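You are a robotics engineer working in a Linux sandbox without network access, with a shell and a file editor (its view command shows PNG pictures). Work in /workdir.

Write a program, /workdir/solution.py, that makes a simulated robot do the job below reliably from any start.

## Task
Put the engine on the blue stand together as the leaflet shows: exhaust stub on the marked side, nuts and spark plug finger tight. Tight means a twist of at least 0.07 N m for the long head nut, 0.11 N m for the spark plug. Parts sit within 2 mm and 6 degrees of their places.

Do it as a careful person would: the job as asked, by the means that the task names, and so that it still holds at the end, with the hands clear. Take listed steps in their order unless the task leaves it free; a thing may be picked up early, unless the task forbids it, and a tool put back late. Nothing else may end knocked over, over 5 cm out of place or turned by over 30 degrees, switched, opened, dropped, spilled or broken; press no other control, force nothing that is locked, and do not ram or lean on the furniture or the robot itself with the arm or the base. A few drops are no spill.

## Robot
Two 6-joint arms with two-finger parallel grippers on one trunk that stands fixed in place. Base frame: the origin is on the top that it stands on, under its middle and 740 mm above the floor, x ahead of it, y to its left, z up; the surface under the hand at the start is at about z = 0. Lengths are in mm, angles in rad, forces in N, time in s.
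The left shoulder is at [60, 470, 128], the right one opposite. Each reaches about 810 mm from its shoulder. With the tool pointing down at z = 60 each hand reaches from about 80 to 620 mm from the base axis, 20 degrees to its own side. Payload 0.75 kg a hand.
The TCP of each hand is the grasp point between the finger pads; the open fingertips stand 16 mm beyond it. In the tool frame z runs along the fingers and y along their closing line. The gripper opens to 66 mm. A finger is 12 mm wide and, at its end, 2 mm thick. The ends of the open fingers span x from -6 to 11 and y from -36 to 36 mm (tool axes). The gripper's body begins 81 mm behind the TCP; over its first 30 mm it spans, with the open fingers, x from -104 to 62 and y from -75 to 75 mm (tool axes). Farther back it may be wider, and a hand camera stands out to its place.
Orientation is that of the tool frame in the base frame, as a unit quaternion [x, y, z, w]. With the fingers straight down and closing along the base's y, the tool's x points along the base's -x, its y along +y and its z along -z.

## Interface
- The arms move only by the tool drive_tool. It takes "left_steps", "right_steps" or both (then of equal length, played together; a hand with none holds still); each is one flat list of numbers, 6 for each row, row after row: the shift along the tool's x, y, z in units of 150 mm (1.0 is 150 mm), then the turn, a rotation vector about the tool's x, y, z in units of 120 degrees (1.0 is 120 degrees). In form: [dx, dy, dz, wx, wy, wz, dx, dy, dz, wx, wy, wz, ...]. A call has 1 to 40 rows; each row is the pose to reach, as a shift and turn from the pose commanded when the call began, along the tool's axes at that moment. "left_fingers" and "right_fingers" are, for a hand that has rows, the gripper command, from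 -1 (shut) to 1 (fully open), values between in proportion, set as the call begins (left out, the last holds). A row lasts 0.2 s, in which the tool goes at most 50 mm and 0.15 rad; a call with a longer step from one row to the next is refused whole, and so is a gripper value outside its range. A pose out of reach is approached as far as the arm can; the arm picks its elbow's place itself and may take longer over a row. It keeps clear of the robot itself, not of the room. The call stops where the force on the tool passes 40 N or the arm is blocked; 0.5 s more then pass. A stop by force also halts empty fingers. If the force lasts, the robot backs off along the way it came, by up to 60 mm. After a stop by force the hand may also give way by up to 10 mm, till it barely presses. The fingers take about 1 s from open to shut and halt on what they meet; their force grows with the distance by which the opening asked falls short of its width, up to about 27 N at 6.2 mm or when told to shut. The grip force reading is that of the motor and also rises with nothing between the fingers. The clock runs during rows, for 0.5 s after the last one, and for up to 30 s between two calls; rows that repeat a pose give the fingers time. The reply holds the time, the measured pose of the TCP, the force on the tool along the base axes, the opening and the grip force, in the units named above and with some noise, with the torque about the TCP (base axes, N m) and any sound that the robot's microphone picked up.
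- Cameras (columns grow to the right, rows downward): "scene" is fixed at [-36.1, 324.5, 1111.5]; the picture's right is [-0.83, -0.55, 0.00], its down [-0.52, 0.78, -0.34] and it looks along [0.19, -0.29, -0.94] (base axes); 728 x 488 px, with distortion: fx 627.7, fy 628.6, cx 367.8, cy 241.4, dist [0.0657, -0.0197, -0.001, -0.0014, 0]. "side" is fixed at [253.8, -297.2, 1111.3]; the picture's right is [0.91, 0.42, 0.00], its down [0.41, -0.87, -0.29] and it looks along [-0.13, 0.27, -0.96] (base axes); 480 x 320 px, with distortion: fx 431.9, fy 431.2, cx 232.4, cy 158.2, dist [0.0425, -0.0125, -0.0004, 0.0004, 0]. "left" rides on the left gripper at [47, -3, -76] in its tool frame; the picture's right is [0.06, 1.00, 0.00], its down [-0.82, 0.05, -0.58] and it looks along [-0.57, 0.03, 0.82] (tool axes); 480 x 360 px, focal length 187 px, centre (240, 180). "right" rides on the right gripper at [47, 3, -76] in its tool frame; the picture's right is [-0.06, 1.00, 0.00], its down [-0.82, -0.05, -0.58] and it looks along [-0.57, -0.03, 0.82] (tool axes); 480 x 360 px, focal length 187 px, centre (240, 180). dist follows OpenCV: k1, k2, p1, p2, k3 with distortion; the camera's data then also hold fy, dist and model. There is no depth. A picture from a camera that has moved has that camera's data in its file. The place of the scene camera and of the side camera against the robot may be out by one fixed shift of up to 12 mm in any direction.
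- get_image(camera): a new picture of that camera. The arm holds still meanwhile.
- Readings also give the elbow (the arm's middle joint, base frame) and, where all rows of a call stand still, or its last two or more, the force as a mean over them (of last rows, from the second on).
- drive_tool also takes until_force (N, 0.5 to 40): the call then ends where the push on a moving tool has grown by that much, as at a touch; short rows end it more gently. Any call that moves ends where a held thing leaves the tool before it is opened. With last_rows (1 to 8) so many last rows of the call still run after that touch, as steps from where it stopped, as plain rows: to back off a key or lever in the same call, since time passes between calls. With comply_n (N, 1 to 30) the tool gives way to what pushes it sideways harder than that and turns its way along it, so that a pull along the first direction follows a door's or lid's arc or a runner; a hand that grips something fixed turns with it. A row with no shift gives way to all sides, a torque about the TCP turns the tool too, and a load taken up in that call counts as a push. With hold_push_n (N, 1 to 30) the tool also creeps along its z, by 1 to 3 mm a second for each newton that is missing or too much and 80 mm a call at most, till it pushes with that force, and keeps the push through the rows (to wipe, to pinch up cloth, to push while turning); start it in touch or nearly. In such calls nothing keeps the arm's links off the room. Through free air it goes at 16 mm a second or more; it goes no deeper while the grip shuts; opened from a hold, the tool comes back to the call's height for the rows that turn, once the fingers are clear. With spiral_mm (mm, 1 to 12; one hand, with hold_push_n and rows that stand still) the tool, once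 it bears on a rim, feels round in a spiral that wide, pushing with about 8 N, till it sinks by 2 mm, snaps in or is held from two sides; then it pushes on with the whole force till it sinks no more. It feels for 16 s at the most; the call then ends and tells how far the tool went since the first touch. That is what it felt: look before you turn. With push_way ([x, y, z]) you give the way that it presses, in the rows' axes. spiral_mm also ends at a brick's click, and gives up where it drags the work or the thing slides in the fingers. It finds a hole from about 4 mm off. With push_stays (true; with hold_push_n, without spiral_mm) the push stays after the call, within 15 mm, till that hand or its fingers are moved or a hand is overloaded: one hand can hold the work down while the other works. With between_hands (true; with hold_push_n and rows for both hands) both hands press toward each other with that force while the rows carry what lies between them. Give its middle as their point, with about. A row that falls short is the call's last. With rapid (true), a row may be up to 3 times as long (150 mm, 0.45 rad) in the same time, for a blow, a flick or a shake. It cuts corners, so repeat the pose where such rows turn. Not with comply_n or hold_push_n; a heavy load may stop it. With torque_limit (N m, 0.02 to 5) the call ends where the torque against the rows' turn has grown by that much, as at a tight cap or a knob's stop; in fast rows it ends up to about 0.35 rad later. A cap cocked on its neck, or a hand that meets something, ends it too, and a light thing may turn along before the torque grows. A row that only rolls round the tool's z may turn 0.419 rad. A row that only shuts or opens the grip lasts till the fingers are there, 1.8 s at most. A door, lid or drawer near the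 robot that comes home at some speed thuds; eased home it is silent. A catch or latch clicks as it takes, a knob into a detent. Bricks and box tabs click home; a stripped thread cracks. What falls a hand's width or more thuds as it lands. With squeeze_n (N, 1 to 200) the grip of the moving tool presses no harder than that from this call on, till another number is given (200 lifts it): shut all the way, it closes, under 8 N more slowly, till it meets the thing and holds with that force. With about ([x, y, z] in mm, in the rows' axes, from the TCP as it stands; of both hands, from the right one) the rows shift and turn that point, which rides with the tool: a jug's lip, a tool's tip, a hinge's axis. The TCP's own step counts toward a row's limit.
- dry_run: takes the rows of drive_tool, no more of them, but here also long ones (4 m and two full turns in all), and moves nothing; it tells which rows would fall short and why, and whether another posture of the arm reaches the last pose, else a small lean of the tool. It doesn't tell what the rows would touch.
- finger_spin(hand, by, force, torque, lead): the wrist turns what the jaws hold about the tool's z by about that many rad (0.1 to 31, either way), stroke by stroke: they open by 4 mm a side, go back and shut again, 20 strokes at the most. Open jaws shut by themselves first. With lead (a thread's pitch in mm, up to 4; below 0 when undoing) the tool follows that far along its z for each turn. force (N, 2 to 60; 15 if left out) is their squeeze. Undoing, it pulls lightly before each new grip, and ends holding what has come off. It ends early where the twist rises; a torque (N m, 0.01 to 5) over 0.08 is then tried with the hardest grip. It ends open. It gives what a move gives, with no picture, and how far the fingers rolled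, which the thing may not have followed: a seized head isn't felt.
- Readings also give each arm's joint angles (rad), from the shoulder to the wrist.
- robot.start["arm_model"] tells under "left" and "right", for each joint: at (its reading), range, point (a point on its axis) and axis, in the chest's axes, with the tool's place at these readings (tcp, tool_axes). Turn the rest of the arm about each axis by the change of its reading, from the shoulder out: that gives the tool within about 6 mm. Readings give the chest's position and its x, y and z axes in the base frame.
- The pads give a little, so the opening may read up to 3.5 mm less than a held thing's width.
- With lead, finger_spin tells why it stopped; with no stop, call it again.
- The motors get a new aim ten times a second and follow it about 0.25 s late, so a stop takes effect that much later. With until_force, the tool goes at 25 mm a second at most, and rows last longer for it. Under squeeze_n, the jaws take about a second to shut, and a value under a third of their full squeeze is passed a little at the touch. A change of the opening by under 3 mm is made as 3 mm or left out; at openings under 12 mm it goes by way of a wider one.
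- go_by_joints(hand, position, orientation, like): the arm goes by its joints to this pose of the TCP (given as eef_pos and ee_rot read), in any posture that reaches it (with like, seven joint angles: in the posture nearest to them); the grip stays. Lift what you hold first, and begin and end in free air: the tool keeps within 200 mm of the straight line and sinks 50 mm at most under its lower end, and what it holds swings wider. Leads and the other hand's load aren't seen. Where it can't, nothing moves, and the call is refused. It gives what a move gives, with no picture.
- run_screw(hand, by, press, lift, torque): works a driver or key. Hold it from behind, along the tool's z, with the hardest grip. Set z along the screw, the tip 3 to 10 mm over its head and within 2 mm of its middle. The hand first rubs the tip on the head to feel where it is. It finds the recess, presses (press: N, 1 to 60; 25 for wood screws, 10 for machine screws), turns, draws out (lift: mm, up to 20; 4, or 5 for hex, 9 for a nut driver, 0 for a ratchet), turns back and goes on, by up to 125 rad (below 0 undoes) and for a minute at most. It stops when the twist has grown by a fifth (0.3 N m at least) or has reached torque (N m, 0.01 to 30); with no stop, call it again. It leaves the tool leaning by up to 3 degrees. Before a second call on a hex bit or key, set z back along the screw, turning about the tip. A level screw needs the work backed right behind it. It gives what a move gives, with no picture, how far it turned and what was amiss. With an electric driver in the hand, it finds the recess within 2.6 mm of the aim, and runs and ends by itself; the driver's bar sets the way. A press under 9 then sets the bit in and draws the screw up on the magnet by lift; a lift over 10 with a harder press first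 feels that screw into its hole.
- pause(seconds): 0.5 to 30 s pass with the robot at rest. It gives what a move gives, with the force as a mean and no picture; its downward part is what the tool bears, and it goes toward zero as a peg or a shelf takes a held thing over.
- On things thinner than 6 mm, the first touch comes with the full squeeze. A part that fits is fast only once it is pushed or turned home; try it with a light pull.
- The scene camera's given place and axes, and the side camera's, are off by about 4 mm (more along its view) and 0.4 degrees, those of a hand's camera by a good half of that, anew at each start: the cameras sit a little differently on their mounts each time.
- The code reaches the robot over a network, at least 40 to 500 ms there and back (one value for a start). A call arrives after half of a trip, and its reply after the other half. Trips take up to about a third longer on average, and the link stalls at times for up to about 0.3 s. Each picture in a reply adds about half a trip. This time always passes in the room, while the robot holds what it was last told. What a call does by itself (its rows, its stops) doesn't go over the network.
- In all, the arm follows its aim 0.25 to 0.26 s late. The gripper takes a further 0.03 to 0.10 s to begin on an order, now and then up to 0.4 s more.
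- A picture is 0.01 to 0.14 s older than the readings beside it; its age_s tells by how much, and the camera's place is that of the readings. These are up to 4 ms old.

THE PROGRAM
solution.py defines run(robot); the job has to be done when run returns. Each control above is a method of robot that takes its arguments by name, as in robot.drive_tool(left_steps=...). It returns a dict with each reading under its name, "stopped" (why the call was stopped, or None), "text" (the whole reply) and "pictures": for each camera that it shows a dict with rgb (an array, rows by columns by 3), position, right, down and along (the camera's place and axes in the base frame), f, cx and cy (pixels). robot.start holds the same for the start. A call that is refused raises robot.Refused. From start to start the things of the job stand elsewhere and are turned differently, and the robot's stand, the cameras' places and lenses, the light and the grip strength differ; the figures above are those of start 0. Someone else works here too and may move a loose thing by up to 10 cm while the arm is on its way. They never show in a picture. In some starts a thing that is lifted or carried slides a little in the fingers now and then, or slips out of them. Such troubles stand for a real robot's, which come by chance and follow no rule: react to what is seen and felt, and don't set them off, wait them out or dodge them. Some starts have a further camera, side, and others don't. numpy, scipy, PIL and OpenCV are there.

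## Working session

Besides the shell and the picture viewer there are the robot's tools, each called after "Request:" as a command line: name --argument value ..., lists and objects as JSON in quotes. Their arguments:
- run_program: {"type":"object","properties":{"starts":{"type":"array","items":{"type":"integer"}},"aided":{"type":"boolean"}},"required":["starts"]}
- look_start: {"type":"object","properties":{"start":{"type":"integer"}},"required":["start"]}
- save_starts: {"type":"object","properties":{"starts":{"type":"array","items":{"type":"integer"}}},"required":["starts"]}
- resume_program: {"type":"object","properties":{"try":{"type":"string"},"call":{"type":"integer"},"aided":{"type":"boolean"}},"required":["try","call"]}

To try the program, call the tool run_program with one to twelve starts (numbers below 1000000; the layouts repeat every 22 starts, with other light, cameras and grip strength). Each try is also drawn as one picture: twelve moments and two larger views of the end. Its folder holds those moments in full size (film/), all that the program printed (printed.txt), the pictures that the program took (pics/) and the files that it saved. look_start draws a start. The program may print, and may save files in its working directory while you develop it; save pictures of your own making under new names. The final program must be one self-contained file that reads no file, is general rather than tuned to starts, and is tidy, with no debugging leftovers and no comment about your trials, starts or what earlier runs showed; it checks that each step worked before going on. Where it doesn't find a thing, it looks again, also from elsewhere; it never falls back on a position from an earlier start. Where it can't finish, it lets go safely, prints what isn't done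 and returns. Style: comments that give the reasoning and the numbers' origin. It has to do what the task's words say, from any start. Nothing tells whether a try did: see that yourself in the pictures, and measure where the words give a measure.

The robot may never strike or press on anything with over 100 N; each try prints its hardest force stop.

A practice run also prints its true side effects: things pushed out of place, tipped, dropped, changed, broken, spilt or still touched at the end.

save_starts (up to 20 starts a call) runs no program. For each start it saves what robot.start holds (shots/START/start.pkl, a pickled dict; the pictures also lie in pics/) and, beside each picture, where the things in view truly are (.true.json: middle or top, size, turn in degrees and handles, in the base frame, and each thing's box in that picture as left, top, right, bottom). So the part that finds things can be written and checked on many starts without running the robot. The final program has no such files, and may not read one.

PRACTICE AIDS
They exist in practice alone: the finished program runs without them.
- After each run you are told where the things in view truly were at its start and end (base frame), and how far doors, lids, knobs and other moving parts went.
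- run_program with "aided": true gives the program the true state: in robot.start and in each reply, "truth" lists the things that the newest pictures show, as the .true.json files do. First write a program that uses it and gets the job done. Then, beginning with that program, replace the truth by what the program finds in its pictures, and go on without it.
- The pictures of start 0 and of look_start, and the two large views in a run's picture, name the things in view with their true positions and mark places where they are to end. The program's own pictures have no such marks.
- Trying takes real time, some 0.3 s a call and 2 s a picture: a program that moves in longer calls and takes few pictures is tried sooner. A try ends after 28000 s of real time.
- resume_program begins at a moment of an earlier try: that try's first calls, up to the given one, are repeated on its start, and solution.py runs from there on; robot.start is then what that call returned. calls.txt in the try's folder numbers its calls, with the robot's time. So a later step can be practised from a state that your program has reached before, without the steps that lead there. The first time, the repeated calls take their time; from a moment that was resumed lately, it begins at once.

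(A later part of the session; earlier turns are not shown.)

```bash
cd /workdir
for s in 202 203 205 207 209; do echo "--- $s"; grep "^== \(inspected\|taken\|risen\|hovering\|chaos\)\|^plan\|^take miss" runs/035_start$s/log.txt | sed "s/cylinder //; s/truth (\(\[[^]]*\]\), 'tilt', \([0-9]*\).*call/T \1 \2 #/; s/^== //; s/drop 0.0 //" | cut -c1-120 | awk '/^take miss/{c++; if(c>2) next} !/^take miss/{c=0} {print}' | sed -n 4,26p; done
```

```text
--- 202
chaos drop ('cylinder', 0.6) [215.02 168.89 214.66]
inspected False [98.14 71.92  0.  ] ([327.0, 374.0, 39.0], 'tilt', 180, 'yaw', -29.0, 'z', [0.0, 78.0], 'back', 0) call 
inspected True [324.91 375.4   42.17] lean 180 T [327.0, 374.0, 39.0] 180 # 51
plan left bench [ 350.   -203.22   77.23] lean 118 merit -6.51 slant 0 62 (0, 0, -4)
take miss [-0.66 -0.29 -0.29]
taken pinch 45.1 [325.3  374.77  40.58] lean 179 T [327.0, 374.0, 39.0] 180 # 61
risen 45.1 [323.62 375.5   78.51] lean 179 T [326.0, 374.0, 77.0] 180 # 63
hovering 45.1 [ 347.64 -237.62   91.8 ] lean 119 T [359.0, -237.0, 89.0] 119 # 66
inspected True [ 358.54 -207.4    50.57] lean 90 T [358.0, -210.0, 51.0] 90 # 80
plan right bench [ 347.5  -175.67    0.  ] lean 0 merit 0.25 slant 90 0 (0, 33.0, 78)
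take miss [ 0.39  0.56 -0.67]
taken pinch 25.4 [ 357.56 -203.88   50.27] lean 90 T [358.0, -210.0, 51.0] 90 # 91
risen 25.4 [ 356.41 -203.88   83.09] lean 89 T [357.0, -210.0, 84.0] 90 # 93
hovering 25.4 [ 347.64 -183.02   78.37] lean 1 T [347.0, -186.0, 78.0] 1 # 96
inspected True [ 348.87 -178.86   39.21] lean 0 T [348.0, -182.0, 39.0] 0 # 107
plan right crankcase [ 0.    0.   -9.75] lean 0 merit 3.12 slant 25 25 (0, 33, 78)
take miss [-0.14 -0.28 -0.68]
taken pinch 27.2 [ 348.19 -178.     39.32] lean 0 T [347.0, -183.0, 39.0] 0 # 132
risen 26.1 [ 342.69 -179.6    72.18] lean 8 T [340.0, -184.0, 74.0] 8 # 135
hovering 26.1 [ 347.22 -176.97   65.54] lean 1 T [346.0, -182.0, 66.0] 1 # 137
inspected True [ 342.29 -170.14   38.87] lean 0 T [347.0, -182.0, 39.0] 0 # 155
plan right crankcase [ 0.    0.   -9.75] lean 0 merit 3.12 slant 25 25 (0, 33, 78)
inspected True [ 329.01 -256.92   38.92] lean 0 T [332.0, -270.0, 39.0] 0 # 183
--- 203
chaos drop ('cylinder', 0.7) [223.49 199.04 208.67]
inspected True [171.28 339.64  42.11] lean 91 T [162.0, 333.0, 43.0] 90 # 46
plan left bench [214.83 276.27  35.  ] lean 90 merit -4.18 slant 2 10 (0, 55.5, 31)
take miss [-1.25  7.14 -3.77]
take miss [ 0.51 -1.56 -6.59]
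plan left bench [214.83 276.27  35.  ] lean 90 merit -4.19 slant 2 10 (0, 55.5, 31)
take miss [ 0.07 -0.06 -5.79]
take miss [-0.26  2.07 -7.28]
plan left bench [214.83 276.27  35.  ] lean 90 merit -4.77 slant 30 20 (0, 55.5, 31)
take miss [ -0.37   0.03 -16.21]
take miss [ -0.76   0.58 -17.08]
plan left bench [214.83 276.27  35.  ] lean 90 merit -4.77 slant 30 20 (0, 55.5, 31)
take miss [  0.53   0.15 -14.17]
take miss [  0.27   0.28 -13.91]
plan left bench [214.83 276.27  35.  ] lean 90 merit -4.19 slant 2 10 (0, 55.5, 31)
take miss [ 1.01 -0.74 -5.89]
take miss [-0.81  0.22 -6.09]
--- 205
chaos drop ('cylinder', 0.8) [228.59 108.4  249.74]
inspected False [-1.13 86.91  0.  ] ([335.0, 191.0, 35.0], 'tilt', 90, 'yaw', -53.0, 'z', [0.0, 70.0], 'back', 0) call 4
inspected False [ -6.39 -97.57   0.  ] ([335.0, 191.0, 35.0], 'tilt', 90, 'yaw', -53.0, 'z', [0.0, 70.0], 'back', 0) cal
inspected True [337.86 191.52  42.39] lean 91 T [335.0, 191.0, 35.0] 90 # 64
plan left bench [ 389. -240.   46.] lean 90 merit -8.04 slant 21 70 (0, 55.5, 31)
take miss [-1.55 -0.34 -5.32]
take miss [-0.38  5.64 -5.88]
plan left bench [ 389. -240.   46.] lean 90 merit -7.89 slant 21 70 (0, 55.5, 31)
take miss [ 1.96  4.2  -5.13]
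take miss [-0.13  3.75 -6.48]
plan left bench [ 389. -240.   46.] lean 90 merit -7.85 slant 21 70 (0, 55.5, 31)
take miss [ 1.38  3.88 -5.8 ]
take miss [-2.14  4.36 -6.9 ]
plan left bench [ 389. -240.   46.] lean 90 merit -7.83 slant 21 70 (0, 55.5, 31)
take miss [ 1.88 -2.75 -5.26]
take miss [ 1.02 -3.7  -6.14]
plan left bench [ 389. -240.   46.] lean 90 merit -7.87 slant 21 70 (0, 55.5, 31)
take miss [-2.38  3.14 -7.16]
take miss [ 4.8   0.89 -7.  ]
--- 207
chaos drop ('cylinder', 0.4) [282.38 209.08 196.89]
inspected True [174.17 267.38  45.19] lean 76 T [169.0, 270.0, 48.0] 70 # 46
plan left bench [405. -60.   0.] lean 0 merit -0.32 slant 37 40 (0, 33.0, 78)
take miss [ 1.63 -0.18 -0.41]
plan left bench [405. -60.   0.] lean 0 merit -0.32 slant 37 40 (0, 33.0, 78)
take miss [-2.    0.15 -0.3 ]
plan left bench [405. -60.   0.] lean 0 merit -0.32 slant 37 40 (0, 33.0, 78)
plan left bench [405. -60.   0.] lean 0 merit -0.32 slant 37 40 (0, 33.0, 78)
take miss [ 0.74  0.98 -0.29]
taken pinch 26.2 [173.55 268.08  45.18] lean 76 T [170.0, 254.0, 42.0] 87 # 93
risen 25.5 [171.29 269.65  81.46] lean 75 T [161.0, 269.0, 54.0] 48 # 95
inspected True [182.01 173.81  36.52] lean 90 T [178.0, 171.0, 35.0] 90 # 108
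--- 209
chaos drop ('cylinder', 0.55) [278.55 201.24 240.03]
inspected True [351.88 431.39  44.46] lean 179 T [353.0, 432.0, 39.0] 180 # 53
plan left bench [235.   274.43  67.52] lean 118 merit -5.44 slant 1 62 (0, 0, -4)
take miss [0.71 0.99 0.48]
taken pinch 45.0 [353.39 432.47  43.15] lean 178 T [353.0, 432.0, 39.0] 180 # 63
risen 45.0 [351.39 433.47  79.33] lean 178 T [352.0, 433.0, 76.0] 179 # 65
hovering 45.0 [229.6  242.1   85.08] lean 119 T [231.0, 241.0, 82.0] 119 # 68
inspected True [230.38 261.81  36.75] lean 91 T [232.0, 261.0, 35.0] 90 # 81
plan left bench [232.5  244.33   0.  ] lean 0 merit 0.47 slant 51 40 (0, 33.0, 78)
take miss [ 0.69  0.24 -0.98]
taken pinch 30.6 [231.  262.6  36.4] lean 90 T [233.0, 262.0, 35.0] 90 # 92
risen 25.6 [231.26 261.22  72.94] lean 90 T [231.0, 261.0, 51.0] 64 # 94
hovering 25.6 [228.63 244.16  74.19] lean 1 T [247.0, 232.0, 73.0] 24 # 98
inspected True [195.27 262.26  36.18] lean 91 T [196.0, 263.0, 35.0] 90 # 109
plan left bench [206.17 271.27  35.  ] lean 90 merit -3.05 slant 1 0 (0, 55.5, 31)
take miss [-0.85 -0.15 -3.42]
take miss [ 0.28 -0.46 -3.33]
plan left bench [206.17 271.27  35.  ] lean 90 merit -3.05 slant 1 0 (0, 55.5, 31)
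take miss [ 1.1   0.55 -3.18]
take miss [-0.13  1.85 -3.72]
plan left bench [206.17 271.27  35.  ] lean 90 merit -3.04 slant 2 0 (0, 55.5, 31)
take miss [ 0.75 -1.98 -3.27]
take miss [-0.34 -2.37 -3.85]
```

```bash
cd /workdir; for s in 200 201 213 217 218; do echo "--- $s"; grep "^== \(inspected True\|taken\|risen\|hovering\)\|^plan\|^Could" runs/035_start$s/log.txt | sed "s/cylinder //; s/truth (\(\[[^]]*\]\), 'tilt', \([0-9]*\).*call/T \1 \2 #/; s/^== //; s/drop 0.0 //; s/Could not put on a cylinder//" | cut -c1-105 | sed -n 4,30p | grep -v "^risen" ; done; cd dev; BOX='(100,0,380,260)' SZ=380 python3 show.py 35/209 121 123 2>&1 | tail -1; grep -n "take miss" -B8 ../runs/035_start209/log.txt | sed -n '/#12[0-3]/p' | cut -c1-170 | head
```

```text
--- 200
plan left crankcase [ 0.    0.   -9.75] lean 0 merit 3.41 slant 20 20 (0, 33, 78)
taken pinch 25.9 [243.38 176.43  39.2 ] lean 1 T [240.0, 178.0, 39.0] 1 # 59
: the is not where it was.
plan left crankcase [ 0.    0.   -9.75] lean 0 merit 3.41 slant 20 20 (0, 33, 78)
taken pinch 25.5 [247.33 182.5   38.84] lean 0 T [244.0, 184.0, 39.0] 0 # 84
--- 201
plan left bench [405.    34.43  67.52] lean 118 merit -6.47 slant 1 64 (0, 0, -4)
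taken pinch 45.1 [103.26 307.32  51.23] lean 160 T [96.0, 302.0, 50.0] 161 # 59
hovering 45.1 [408.51   1.03  78.45] lean 119 T [402.0, 0.0, 76.0] 121 # 64
plan right bench [ 391.61 -148.15   77.23] lean 118 merit -4.96 slant 1 62 (0, 0, -4)
: the is not where it was.
plan left bench [405.    34.43  67.52] lean 118 merit -5.32 slant 20 64 (0, 0, -4)
: the head is not where it was.
plan left bench [465.   -85.57  67.52] lean 118 merit -5.56 slant 20 64 (0, 0, -4)
taken pinch 45.1 [460.07  38.78  39.22] lean 179 T [455.0, 39.0, 39.0] 180 # 121
hovering 45.1 [ 469.83 -116.53   80.07] lean 119 T [466.0, -117.0, 79.0] 118 # 125
plan right bench [467.5  -64.33   0.  ] lean 0 merit 0.59 slant 51 40 (0, 33.0, 78)
taken pinch 29.1 [469.79 -97.48  35.15] lean 90 T [465.0, -98.0, 35.0] 90 # 152
hovering 25.6 [464.94 -58.96  74.03] lean 1 T [474.0, -66.0, 72.0] 16 # 157
plan right crankcase [ 0.    0.   -9.75] lean 0 merit 3.15 slant 25 25 (0, 33, 78)
taken pinch 27.3 [495.02 -73.88  38.73] lean 1 T [491.0, -74.0, 39.0] 0 # 185
--- 213
plan left bench [391.61  31.85  77.23] lean 118 merit -5.99 slant 10 62 (0, 0, -4)
taken pinch 45.1 [143.93 301.84  39.52] lean 179 T [149.0, 302.0, 39.0] 180 # 56
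hovering 45.1 [410.11   3.63  96.86] lean 119 T [406.0, -1.0, 97.0] 118 # 63
plan right bench [412.5    4.33   0.  ] lean 0 merit 0.24 slant 90 0 (0, 33.0, 78)
taken pinch 25.5 [385.77  12.13  51.64] lean 89 T [390.0, 11.0, 51.0] 90 # 92
hovering 25.5 [409.31   1.4   81.22] lean 1 T [413.0, 0.0, 81.0] 0 # 97
plan left crankcase [ 0.    0.   -9.75] lean 0 merit 3.07 slant 30 30 (0, 33, 78)
: the is not where it was.
plan left crankcase [ 0.    0.   -9.75] lean 0 merit 3.36 slant 20 20 (0, 33, 78)
taken pinch 26.6 [374.   -88.53  38.98] lean 1 T [380.0, -88.0, 39.0] 0 # 173
--- 217
taken pinch 29.8 [113.08 187.25  39.32] lean 1 T [111.0, 188.0, 39.0] 0 # 65
: the is not where it was.
plan left bench [172.38 185.69  -0.28] lean 0 merit 1.30 slant 0 0 (0, 33, 78)
taken pinch 25.4 [196.81 383.77  39.99] lean 0 T [197.0, 384.0, 39.0] 0 # 116
hovering 25.4 [166.97 187.2   65.92] lean 0 T [166.0, 187.0, 65.0] 0 # 120
plan left crankcase [ 0.    0.   -9.75] lean 0 merit 2.93 slant 35 35 (0, 33, 78)
taken pinch 29.4 [167.26 184.2   39.71] lean 0 T [166.0, 184.0, 39.0] 0 # 143
: the left arm was stopped: stopped in row 5 (left hand): the held thing left the tool; the commanded pos
plan right bench [ 394.83 -143.73   35.  ] lean 90 merit -7.55 slant 60 60 (0, 0, -4)
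taken pinch 45.0 [465.35  20.59  35.02] lean 89 T [467.0, 14.0, 35.0] 90 # 216
: no free way for the right arm.
plan right bench [ 394.83 -143.73   35.  ] lean 90 merit -7.51 slant 60 60 (0, 0, -4)
: the is not where it was.
plan right bench [ 394.83 -143.73   35.  ] lean 90 merit -7.51 slant 60 60 (0, 0, -4)
: the is not where it was.
--- 218
plan left bench [451.61 -28.15  77.23] lean 118 merit -6.01 slant 5 64 (0, 0, -4)
taken pinch 45.1 [260.78 337.45  51.48] lean 156 T [261.0, 342.0, 50.0] 155 # 56
: no free way for the left arm.
plan left bench [ 397.11 -207.68   67.52] lean 118 merit -6.74 slant 6 64 (0, 0, -4)
taken pinch 45.1 [248.21 333.54  51.16] lean 154 T [242.0, 340.0, 50.0] 154 # 82
hovering 45.1 [ 408.11 -240.07   79.22] lean 119 T [415.0, -232.0, 72.0] 119 # 87
plan right bench [ 405.67 -182.5     0.  ] lean 0 merit -0.13 slant 63 40 (0, 27.5, 78)
taken pinch 18.9 [ 401.95 -221.3    47.32] lean 102 T [408.0, -217.0, 49.0] 102 # 111
hovering 14.3 [ 404.92 -182.53   71.33] lean 1 T [435.0, -164.0, 77.0] 43 # 116
plan right bench [ 470. -175.    0.] lean 0 merit 1.09 slant 46 5 (0, 33.0, 78)
taken pinch 25.3 [ 434.45 -164.17   47.51] lean 45 T [440.0, -163.0, 47.0] 45 # 142
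hovering 25.3 [ 471.69 -178.69   84.13] lean 1 T [476.0, -175.0, 85.0] 2 # 148
plan right bench [ 472.5  -175.67    0.  ] lean 0 merit 1.99 slant 0 0 (0, 33, 78)
: the head is not where it was.
plan right bench [ 472.5  -175.67    0.  ] lean 0 merit 1.99 slant 0 0 (0, 33, 78)
: the is not where it was.
plan right bench [ 472.5  -175.67    0.  ] lean 0 merit 1.99 slant 0 0 (0, 33, 78)
taken pinch 25.3 [ 471.01 -180.09   38.2 ] lean 1 T [475.0, -176.0, 39.0] 1 # 232
hovering 25.3 [ 468.77 -181.31   76.77] lean 0 T [472.0, -177.0, 77.0] 1 # 236
plan right crankcase [ 0.    0.   -9.75] lean 0 drop 97.5 merit 0.48 slant 20 20 (0, 33, 78)
taken pinch 25.5 [ 469.29 -180.97   38.04] lean 1 T [473.0, -177.0, 39.0] 0 # 262
182-   #120 t396 l n11 by [ -1.19   1.19 -32.57] miss [ 3.89 -2.39  3.57] dq [-0.21 -0.21 -0.59 -0.41 -0.08 -0.23] F [ 1.9  1.8 11.6]
183-   #121 see l cylinder 0.43 moved [ 0.24 -0.42 -5.19 -0.24 -0.09  0.05]
185-   #122 t401 l n2 by [-0.51  0.3  18.06] miss [-2.59  0.2  -0.66] dq [0.23 0.01 0.12 0.38 0.23 0.14] F [ 0.   0.7 -2.5]
186-   #123 t403 l n2 by [ 0.03 -0.01 12.04] miss [-2.93  0.71  0.16] dq [ 0.44 -0.12  0.06  0.12  0.53  0.12] F [ 1.3  0.2 -1.1]
```

```bash
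cd /workdir; sed -n '/#132 /,/#134 /p' runs/035_start202/log.txt | cut -c1-150 | head -14; echo; awk '/^== mark fit cylinder 3 call 155/,/^== mark find/' runs/035_start202/log.txt | grep -v "see r r\|see l l" | cut -c1-140 | tail -22; echo; grep -B7 "no free way" runs/035_start21[78]/log.txt | grep -v trouble | cut -c18-170 | head -18
```

```text
   #132 see r cylinder 0.82 moved [-0.33  0.04  0.1  -0.14 -0.1  -0.55]
== taken cylinder pinch 27.2 [ 348.19 -178.     39.32] lean 0 truth ([347.0, -183.0, 39.0], 'tilt', 0, 'yaw', 29.0, 'z', [0.0, 78.0], 'back', 0) call 
   #133 t434 r n5 by [-0.07  0.23 39.96] miss [-0.23  0.57 -4.06] dq [ 0.05  0.37  0.21  0.05 -0.37 -0.43] F [-0.4 -0.8 -6.3]
   #134 see r crankcase 0.55 moved [-1.02 -0.64  0.43 -0.08  0.23  0.09]

   #166 see r stub 0.24 moved [0. 0. 0. 0. 0. 0.]
   stub 1 [np.float64(0.0550953146546381), np.float64(0.25863032862917673)]
   #167 t520 r n7 by [27.96 89.25 -3.87] miss [ 0.94 -0.85  1.17] dq [-0.17  0.02 -0.26 -0.03  0.29  0.27] F [-2.6 -2.6 -1.2]
   #168 see r cylinder 0.10 moved [0. 0. 0. 0. 0. 0.]
   #168 see r stub 0.32 moved [0. 0. 0. 0. 0. 0.]
   stub 1 [np.float64(0.0550953146546381), np.float64(0.32404839773436744)]
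plan cylinder right crankcase [ 0.    0.   -9.75] lean 0 drop 0.0 merit 3.12 slant 25 25 (0, 33, 78)
   #169 t522 r fingers 38.0 -> 38.1 force 0.0 moved [0.4 0.2 0.3]
   #170 t526 r n15 by [-39.45  92.36  28.39] miss [0.15 0.74 0.21] dq [ 0.08 -0.3   0.3  -0.09 -0.58 -0.  ] F [-4.7 -4.7 -1.4]
   #171 see r cylinder 0.13 moved [0. 0. 0. 0. 0. 0.]
Could not put on a cylinder: the cylinder is not where it was.
== trouble Lost('the cylinder is not where it was') call 171   File "solution.py", line 2827, in take
    _take(self)
    ~~~~~^^^^^^
  File "solution.py", line 1963, in take
    self.spy(1.5)
    ~~~~~~~~^^^^^
  File "solution.py", line 1955, in spy
    raise Lost(self.loose)

   #174 t530 r fingers 38.1 -> 38.1 force 0.0 moved [-0.2 -0.2  0.3]
== mark find cylinder call 174 t 529.5 real 1425 cpu 272 21:55:51

/log.txt-   #214 see r cylinder 0.56 moved [0.08 0.7  0.71 0.04 0.   0.02]
/log.txt-take miss [ 1.89 -1.02 -1.02]
/log.txt-   #215 t607 r fingers 0.0 -> 45.0 force 32.6 moved [ 0.2  1.1 -0. ]
/log.txt-   #216 see r cylinder 0.56 moved [ 0.09 -0.56  0.82 -0.42 -0.22  0.03]
/log.txt-== taken cylinder pinch 45.0 [465.35  20.59  35.02] lean 89 truth ([467.0, 14.0, 35.0], 'tilt', 90, 'yaw', -50.0, 'z', [0.0, 70.0], 'back', 0) c
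/log.txt-   #217 t613 r n5 by [-0.61 -0.34 39.03] miss [ -1.89  -2.86 -14.03] dq [-0.15  1.04  0.31 -1.56  0.04  0.99] F [ 0.1  0.7 -6.4]
/log.txt-== risen cylinder 45.0 [462.84  17.89  59.61] lean 91 truth ([464.0, 10.0, 47.0], 'tilt', 112, 'yaw', -120.0, 'z', [0.0, 95.0], 'back', 0) call 
/log.txt:Could not put on a cylinder: no free way for the right arm.
/log.txt-    self.hand.go(self.goal(self.plan.seat.hover))
/log.txt-    ~~~~~~~~~~~~^^^^^^^^^^^^^^^^^^^^^^^^^^^^^^^^^
/log.txt-  File "solution.py", line 1238, in go
/log.txt-    self.travel(self.reading(T), **options)
/log.txt-    ~~~~~~~~~~~^^^^^^^^^^^^^^^^^^^^^^^^^^^^
/log.txt-  File "solution.py", line 1233, in travel
/log.txt:    raise Trouble(f'no free way for the {self.side} arm')

/log.txt-   #54 see l cylinder 0.49 moved [-0.09  0.15 -0.17  0.15  0.03 -0.35]
/log.txt-take miss [ 0.33 -0.31  0.55]
```

```bash
cd /workdir; wc -l src/*.py; cat src/70_grips.py
```

```text
    91 src/10_geom.py
   121 src/20_shape.py
   287 src/25_parts.py
   254 src/30_view.py
   181 src/40_arm.py
   243 src/50_world.py
   123 src/60_hand.py
   247 src/70_grips.py
   120 src/72_blots.py
   262 src/75_scout.py
   253 src/80_fit.py
   200 src/85_screw.py
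   198 src/90_job.py
  2580 total


# ------------------------------------------------------------------ grips

@dataclasses.dataclass
class Grip:
    """How a part is pinched. The tool may tilt about the closing line without spoiling the pinch."""
    spot: tuple                    # the middle of the pinch, in the part's frame turned by one of the yaws
    width: float
    yaws: range                    # of the closing line, from the part's y
    period: int                    # the part fits its place again after this turn
    spare: float = 10.             # the fingers open this much wider
    pad: tuple = (4.2, 0, 12)      # the point of the pads that meets the spot: 4 mm in from the tips
    tilts: range = range(-45, 41, 5)
    fuss: float = 1 / 60           # the merit that each degree of tilt costs
    heavy: bool = False            # it has to be set down; a light part may slide down its stud by itself
    press: float = 11.             # how far the soft arm may be sent past a touch: about 1 N for each mm
    face: tuple = ('z', 0)         # turns the spot's frame, for a pinch from elsewhere than the top
    run: float = 7.                # the last of the way in goes along the fingers

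    def holds(self):
        """The tool's possible poses in the part's frame."""
        for yaw, flip, tilt in itertools.product(self.yaws, (0, 180) if self.spot[1] else (0,), self.tilts):
            spot = turn('z', yaw) @ turn(*self.face) @ shift(*self.spot)
            yield spot @ turn('z', flip) @ turn('y', tilt) @ DOWN @ shift(*np.negative(self.pad))

    def before(self, T):
        """Where the tool comes straight down, to end at T."""
        return T @ shift(0, 0, -self.run)


# Gaskets, cylinder and head are about as wide as the open jaws or wider, so one finger goes into their
# middle hole. A fingertip just fits the head's plug hole, if it stands nearly upright.
GRIPS = {
    'dowel': [Grip((0, 0, 9), 9.4, range(0, 360, 15), 15)],
    'base gasket': [Grip((0, 28.05, .75), 7.9, range(90, 360, 180), 90, press=6)],
    'cylinder': [Grip((0, 33, 78), 26, range(0, 360, 180), 360, spare=12, pad=(3, 0, 4), fuss=1 / 40, heavy=True)],
    'head gasket': [Grip((0, 26.25, .75), 11.5, range(90, 360, 180), 90, press=6)],
    'head': [Grip((0, (side + 4.4) / 2, 21), side - 4.4, range(yaw, 360, 180), 180, spare=7,
                  tilts=range(-25, 11, 5), fuss=1 / 10, heavy=True, press=8) for side, yaw in ((35, 90), (46, 0))],
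    'washer': [Grip((0, 0, 1), 14.1, range(0, 360, 15), 15)],
    'nut': [Grip((0, 0, 12), 11, range(30, 360, 60), 15)],
    # On the plug, the jaws shut narrowest along the line of its visible corners.
    'plug': [Grip((0, 0, 27), 20.8, range(0, 360, 60), 15, tilts=range(-55, 46, 5))],
}
# A tumbled cylinder or head is set upright by quarter turns on the bench. The cylinder is tipped onto its side by its
# spigot, swung round by its fins, and stood up by its wall. The head is stood on edge by its hole, and then laid
# over by a pinch across its thickness.
TURNS = {
    'cylinder': [Grip((0, 0, -4), 44.4, range(0, 360, 90), 360, spare=14, tilts=range(-30, 31, 10), heavy=True, face=('y', 180), run=14)]
    + [Grip((0, 55.5, side - 4), 45, range(yaw, 360, 180), 360, spare=12, tilts=range(-20, 21, 10), heavy=True, face=('x', 90), run=18)
       for side, yaw in ((35, 90), (46, 0))]
    + [Grip((0, (side + 20) / 2, 78), side - 20, range(yaw, 360, 180), 360, spare=14, pad=(3, 0, 2), tilts=range(-40, 41, 5), heavy=True, run=28)
       for side, yaw in ((35, 90), (46, 0))],
    'head': [dataclasses.replace(grip, spot=(0, grip.spot[1], -1), period=360, face=('y', 180), run=15) for grip in GRIPS['head']]
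    + [Grip((0, 11, side - 10), 22, range(yaw, 360, 180), 360, spare=14, tilts=range(-30, 31, 10), heavy=True, face=('x', 90), run=28)
       for side, yaw in ((35, 90), (46, 0))],
}
# These go over all four studs.
WIDE = ('base gasket', 'cylinder', 'head gasket', 'head')
# These are the same at both ends, so either end may go down.
LENGTHS = {'dowel': 15., 'nut': 19.5}


@dataclasses.dataclass(eq=False)
class Seat:
    """Where a kind of part belongs on some base; the heights count from that place."""
    kind: str
    base: str
    place: np.ndarray
    hover: float    # where it can be carried in
    entry: float    # where it first meets the base
    loose: float    # where it stays when let go: a threaded part stands on its first thread

    def holds(self, T):
        """Whether a part at T lies in this seat, as far as pictures can tell."""
        return math.dist(T[:3, 3], self.place[:3, 3] + (0, 0, self.loose)) < 2.5


def present_seat(world, name):
    """The seat that a waiting part is in. The board's pins stand 5 mm into the parts, the plug 12.5 mm in its socket."""
    entry = 12.5 if kind(name) == 'plug' and world.parent[name] == 'board' else 5
    return Seat(kind(name), world.parent[name], world.value[name], entry + 25, entry, 0)


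def seat_at(part, x, y, z, meets=STUD_TOP, yaw=0, loose=0.):
    return Seat(part, 'crankcase', upright(x, y, z, yaw), max(STUD_TOP, meets) + 18 - z, meets - z, loose)


GASKET = 1.25
CYLINDER_TOP = GASKET - SPIGOT + CYLINDER_HEIGHT
HEAD_TOP = CYLINDER_TOP + GASKET + HEAD_HEIGHT
# The leaflet's steps 2 to 9. Turned by -90 degrees, the cylinder has its stub over the mark,
# and the head's fins run as in the view from above. STUDS goes crosswise.
STEPS = [[seat_at('dowel', x, y, -6.5) for x, y in DOWEL_STUDS],
         [seat_at('base gasket', 0, 0, 0)],
         [seat_at('cylinder', 0, 0, GASKET - SPIGOT, STUD_TOP - SPIGOT, -90)],
         [seat_at('head gasket', 0, 0, CYLINDER_TOP)],
         [seat_at('head', 0, 0, CYLINDER_TOP + GASKET, yaw=-90)],
         [seat_at('washer', x, y, HEAD_TOP) for x, y in STUDS],
         [seat_at('nut', x, y, HEAD_TOP + 2, loose=5.5) for x, y in STUDS],
         [seat_at('plug', 0, 0, HEAD_TOP - 12, HEAD_TOP - 1.5, loose=6.2)]]


@dataclasses.dataclass
class Plan:
    name: str
    hand: Hand
    grip: Grip
    hold: np.ndarray    # the tool in the part's frame
    seat: Seat
    place: np.ndarray   # the part in the frame of the seat's base
    drop: float         # the height at which it has to be let go
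    merit: float


def is_stray(world, name):
    """A small part that lies loose, off its pin or rest."""
    return world.parent[name] == 'bench' and name not in ('cylinder', 'head')


# A hand can't lay these down flat, so it lets go where they are past their balance.
TIPPED = {'cylinder': [turn('y', 118), turn('y', -118), turn('x', -118)], 'head': [turn('x', 35), turn('y', 35)]}


def laid(part, x, y, R):
    """A part's pose when it touches the bench, turned by R, with its middle over x, y."""
    points, middle, _ = body(part)
    return shift(x, y, -apply(R, points - middle)[:, 2].min()) @ R @ shift(*-middle)


def fallen(part, T):
    """About where a part comes to lie if it is let go at T."""
    up = max((R[2, :3] for R in RESTING.get(part, [np.eye(4)])), key=lambda up: up @ T[2, :3])
    R = T[:3, :3] @ twist([0, 0, 0, *np.cross(up, T[2, :3]) / np.sinc(math.acos(min(1, up @ T[2, :3])) / math.pi)])[:3, :3]
    return laid(part, *apply(T, body(part)[1])[:2], pose(R=R))


def bench_seats(world, name):
    """The free places of the bench, in each of the ways in which a part may be laid down there."""
    part, solids = kind(name), stacked(world.covers('bench', [name, *SIDES]))
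    rests = [R for R in RESTING.get(part, [np.eye(4)])[:4] + TIPPED.get(part, []) if lean(R) < min(120, lean(world.where(name)) + 20)]
    return [Seat(part, 'bench', laid(part, x, y, turn('z', yaw) @ rest), 40, 7, 0)
            for x in range(110, 480, 60) for y in range(-420, 421, 60) if distance([(x, y, 6)], solids) > body(part)[2] + 15
            for rest in rests for yaw in range(0, 360, 30)]


def headroom(world, name):
    """At 80 mm the fingers pass over whatever may have been pushed near since the last look. Up on the engine, reach is short."""
    return 80 if world.where(name)[2, 3] < DECK / 2 else 30


class Planner:
    """Weighs the ways in which one hand can bring a part to one of some seats with one grip."""

    def __init__(self, hand, name, seats, grip):
        self.hand, self.name, self.seats, self.grip = hand, name, seats, grip
        self.base, self.engine = hand.world.where(seats[0].base), hand.world.where('crankcase')
        self.room = hand.room(grip.width + grip.spare, skip=[name, *SIDES], laden=False)
        self.fingers = gripper_shape(grip.width).placed(inv(hand.world.value[hand.camera]))
        self.weighed = {}

    def ease(self, T, heights):
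        """At most 1: the least of the joints' slack and the clearance along a rise, each by its due."""
        worst = 1.
        for h in heights:
            q = self.hand.reading(shift(0, 0, h) @ T)
            if (worst := min(worst, slack(q) / 3)) <= 0 or (worst := min(worst, self.room.at(q) / 3 - .3)) <= 0:
                break
        return worst

    def placing(self, seat, T):
        """Merit and drop, if the tool were at T with the part seated."""
        drop = seat.entry - 4
        merit = self.ease(T, (drop, seat.entry, seat.hover))
        if merit <= 0:
            return -math.inf, 0
        if seat.base == 'bench':
            return self.laying(seat, T), 0
        while drop > seat.loose:
            q = self.hand.reading(shift(0, 0, max(seat.loose, drop - 2)) @ T)
            if slack(q) < .75 or self.room.at(q) < (1.6 if self.grip.heavy else 5):
                break
            drop = max(seat.loose, drop - 2)
        over = shift(0, 0, seat.entry) @ T
        # A nearly stretched arm holds its height poorly.
        bent = min(1.5, (self.hand.reading(over)[2] - 22) / 25)
        return merit + bent + self.hand.shows(over, 'crankcase', self.engine, self.fingers) - drop / 50, drop

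    def laying(self, seat, T):
        """On the bench, the nearer to upright and the shorter the way, the better."""
        ease = self.ease(self.grip.before(T), (3, 40))
        if ease <= 0:
            return -math.inf
        way = gap(seat.place, self.hand.world.where(self.name))[0]
        # A heavy part swings about the closing line unless its middle hangs under that line.
        lever = abs(np.cross(T[:3, 1], apply(seat.place, body(seat.kind)[1]) - apply(T, self.grip.pad))[2]) * self.grip.heavy
        return ease - lean(seat.place) / 20 - way / 300 - lever / 12 - self.cramp(T) - lean(T @ DOWN) / 90

    def onward(self, hold, merit=0.):
        """The plans for a part that is held so."""
        for seat in self.seats:
            for spin in range(0, 360, 360 if seat.base == 'bench' else self.grip.period):
                place = seat.place @ turn('z', spin)
                T = self.base @ place @ hold
                key = seat, T.round(1).tobytes()
                if key not in self.weighed:
                    self.weighed[key] = self.placing(seat, T)
                more, drop = self.weighed[key]
                if more > -math.inf:
                    yield Plan(self.name, self.hand, self.grip, hold, seat, place, drop, merit + more)

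    def stray_holds(self, part):
        """A dropped part lies right on a top, so the fingertips go down to that top and no farther.

        If it lies on its side, the tool tilts far toward one end, so that it can later stand the part up.
        """
        grip, world = self.grip, self.hand.world
        if lean(part) > 45:
            grip = dataclasses.replace(grip, yaws=range(0, 360, 10), tilts=[*range(-90, -44, 5), *range(45, 91, 5)])
        elif grip.period == 90:
            grip = dataclasses.replace(grip, yaws=range(0, 360, 90))
        for hold in grip.holds():
            T, spot = part @ hold, apply(part @ hold, grip.pad)
            if abs(T[2, 1]) < .52:
                level = spot[2] - world.height(self.name, [spot])
                T = shift(0, 0, max(0, level + .2 - apply(T, gripper_shape(grip.width).skin)[:, 2].min())) @ T
                # Of a tilted fingertip, only the lower corner reaches a flat part.
                if apply(inv(T), spot)[2] > 15.5:
                    corner = min(apply(T, [(0, 0, 15.8), (8.3, 0, 15.8)]), key=lambda point: point[2])
                    T = shift(*(spot - corner)[:2]) @ T
                yield inv(part) @ T

    def cramp(self, T):
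        """0 to 1: the robot ends a move where the gripper comes within about 90 mm of the axis of an arm's foot."""
        x, y, z = apply(T, gripper_shape(0).skin).T
        return float(np.clip(10 - np.hypot(x - 60, abs(y) - 470)[z < 175].min(initial=100) / 10, 0, 1))

    def plans(self):
        part, top = self.hand.world.where(self.name), headroom(self.hand.world, self.name)
        stray = is_stray(self.hand.world, self.name)
        for hold in self.stray_holds(part) if stray else self.grip.holds():
            taking = min(self.ease(part @ hold, (3 * stray, 15)), self.ease(self.grip.before(part @ hold), (15, top / 2, top)))
            if taking > 0:
                # With a sloping closing line, the upper fingertip gets less far round a dropped part.
                taking -= self.cramp(part @ hold) + lean(part @ hold @ DOWN) * self.grip.fuss + 4 * stray * abs((part @ hold)[2, 1])
                yield from self.onward(hold, taking)
```

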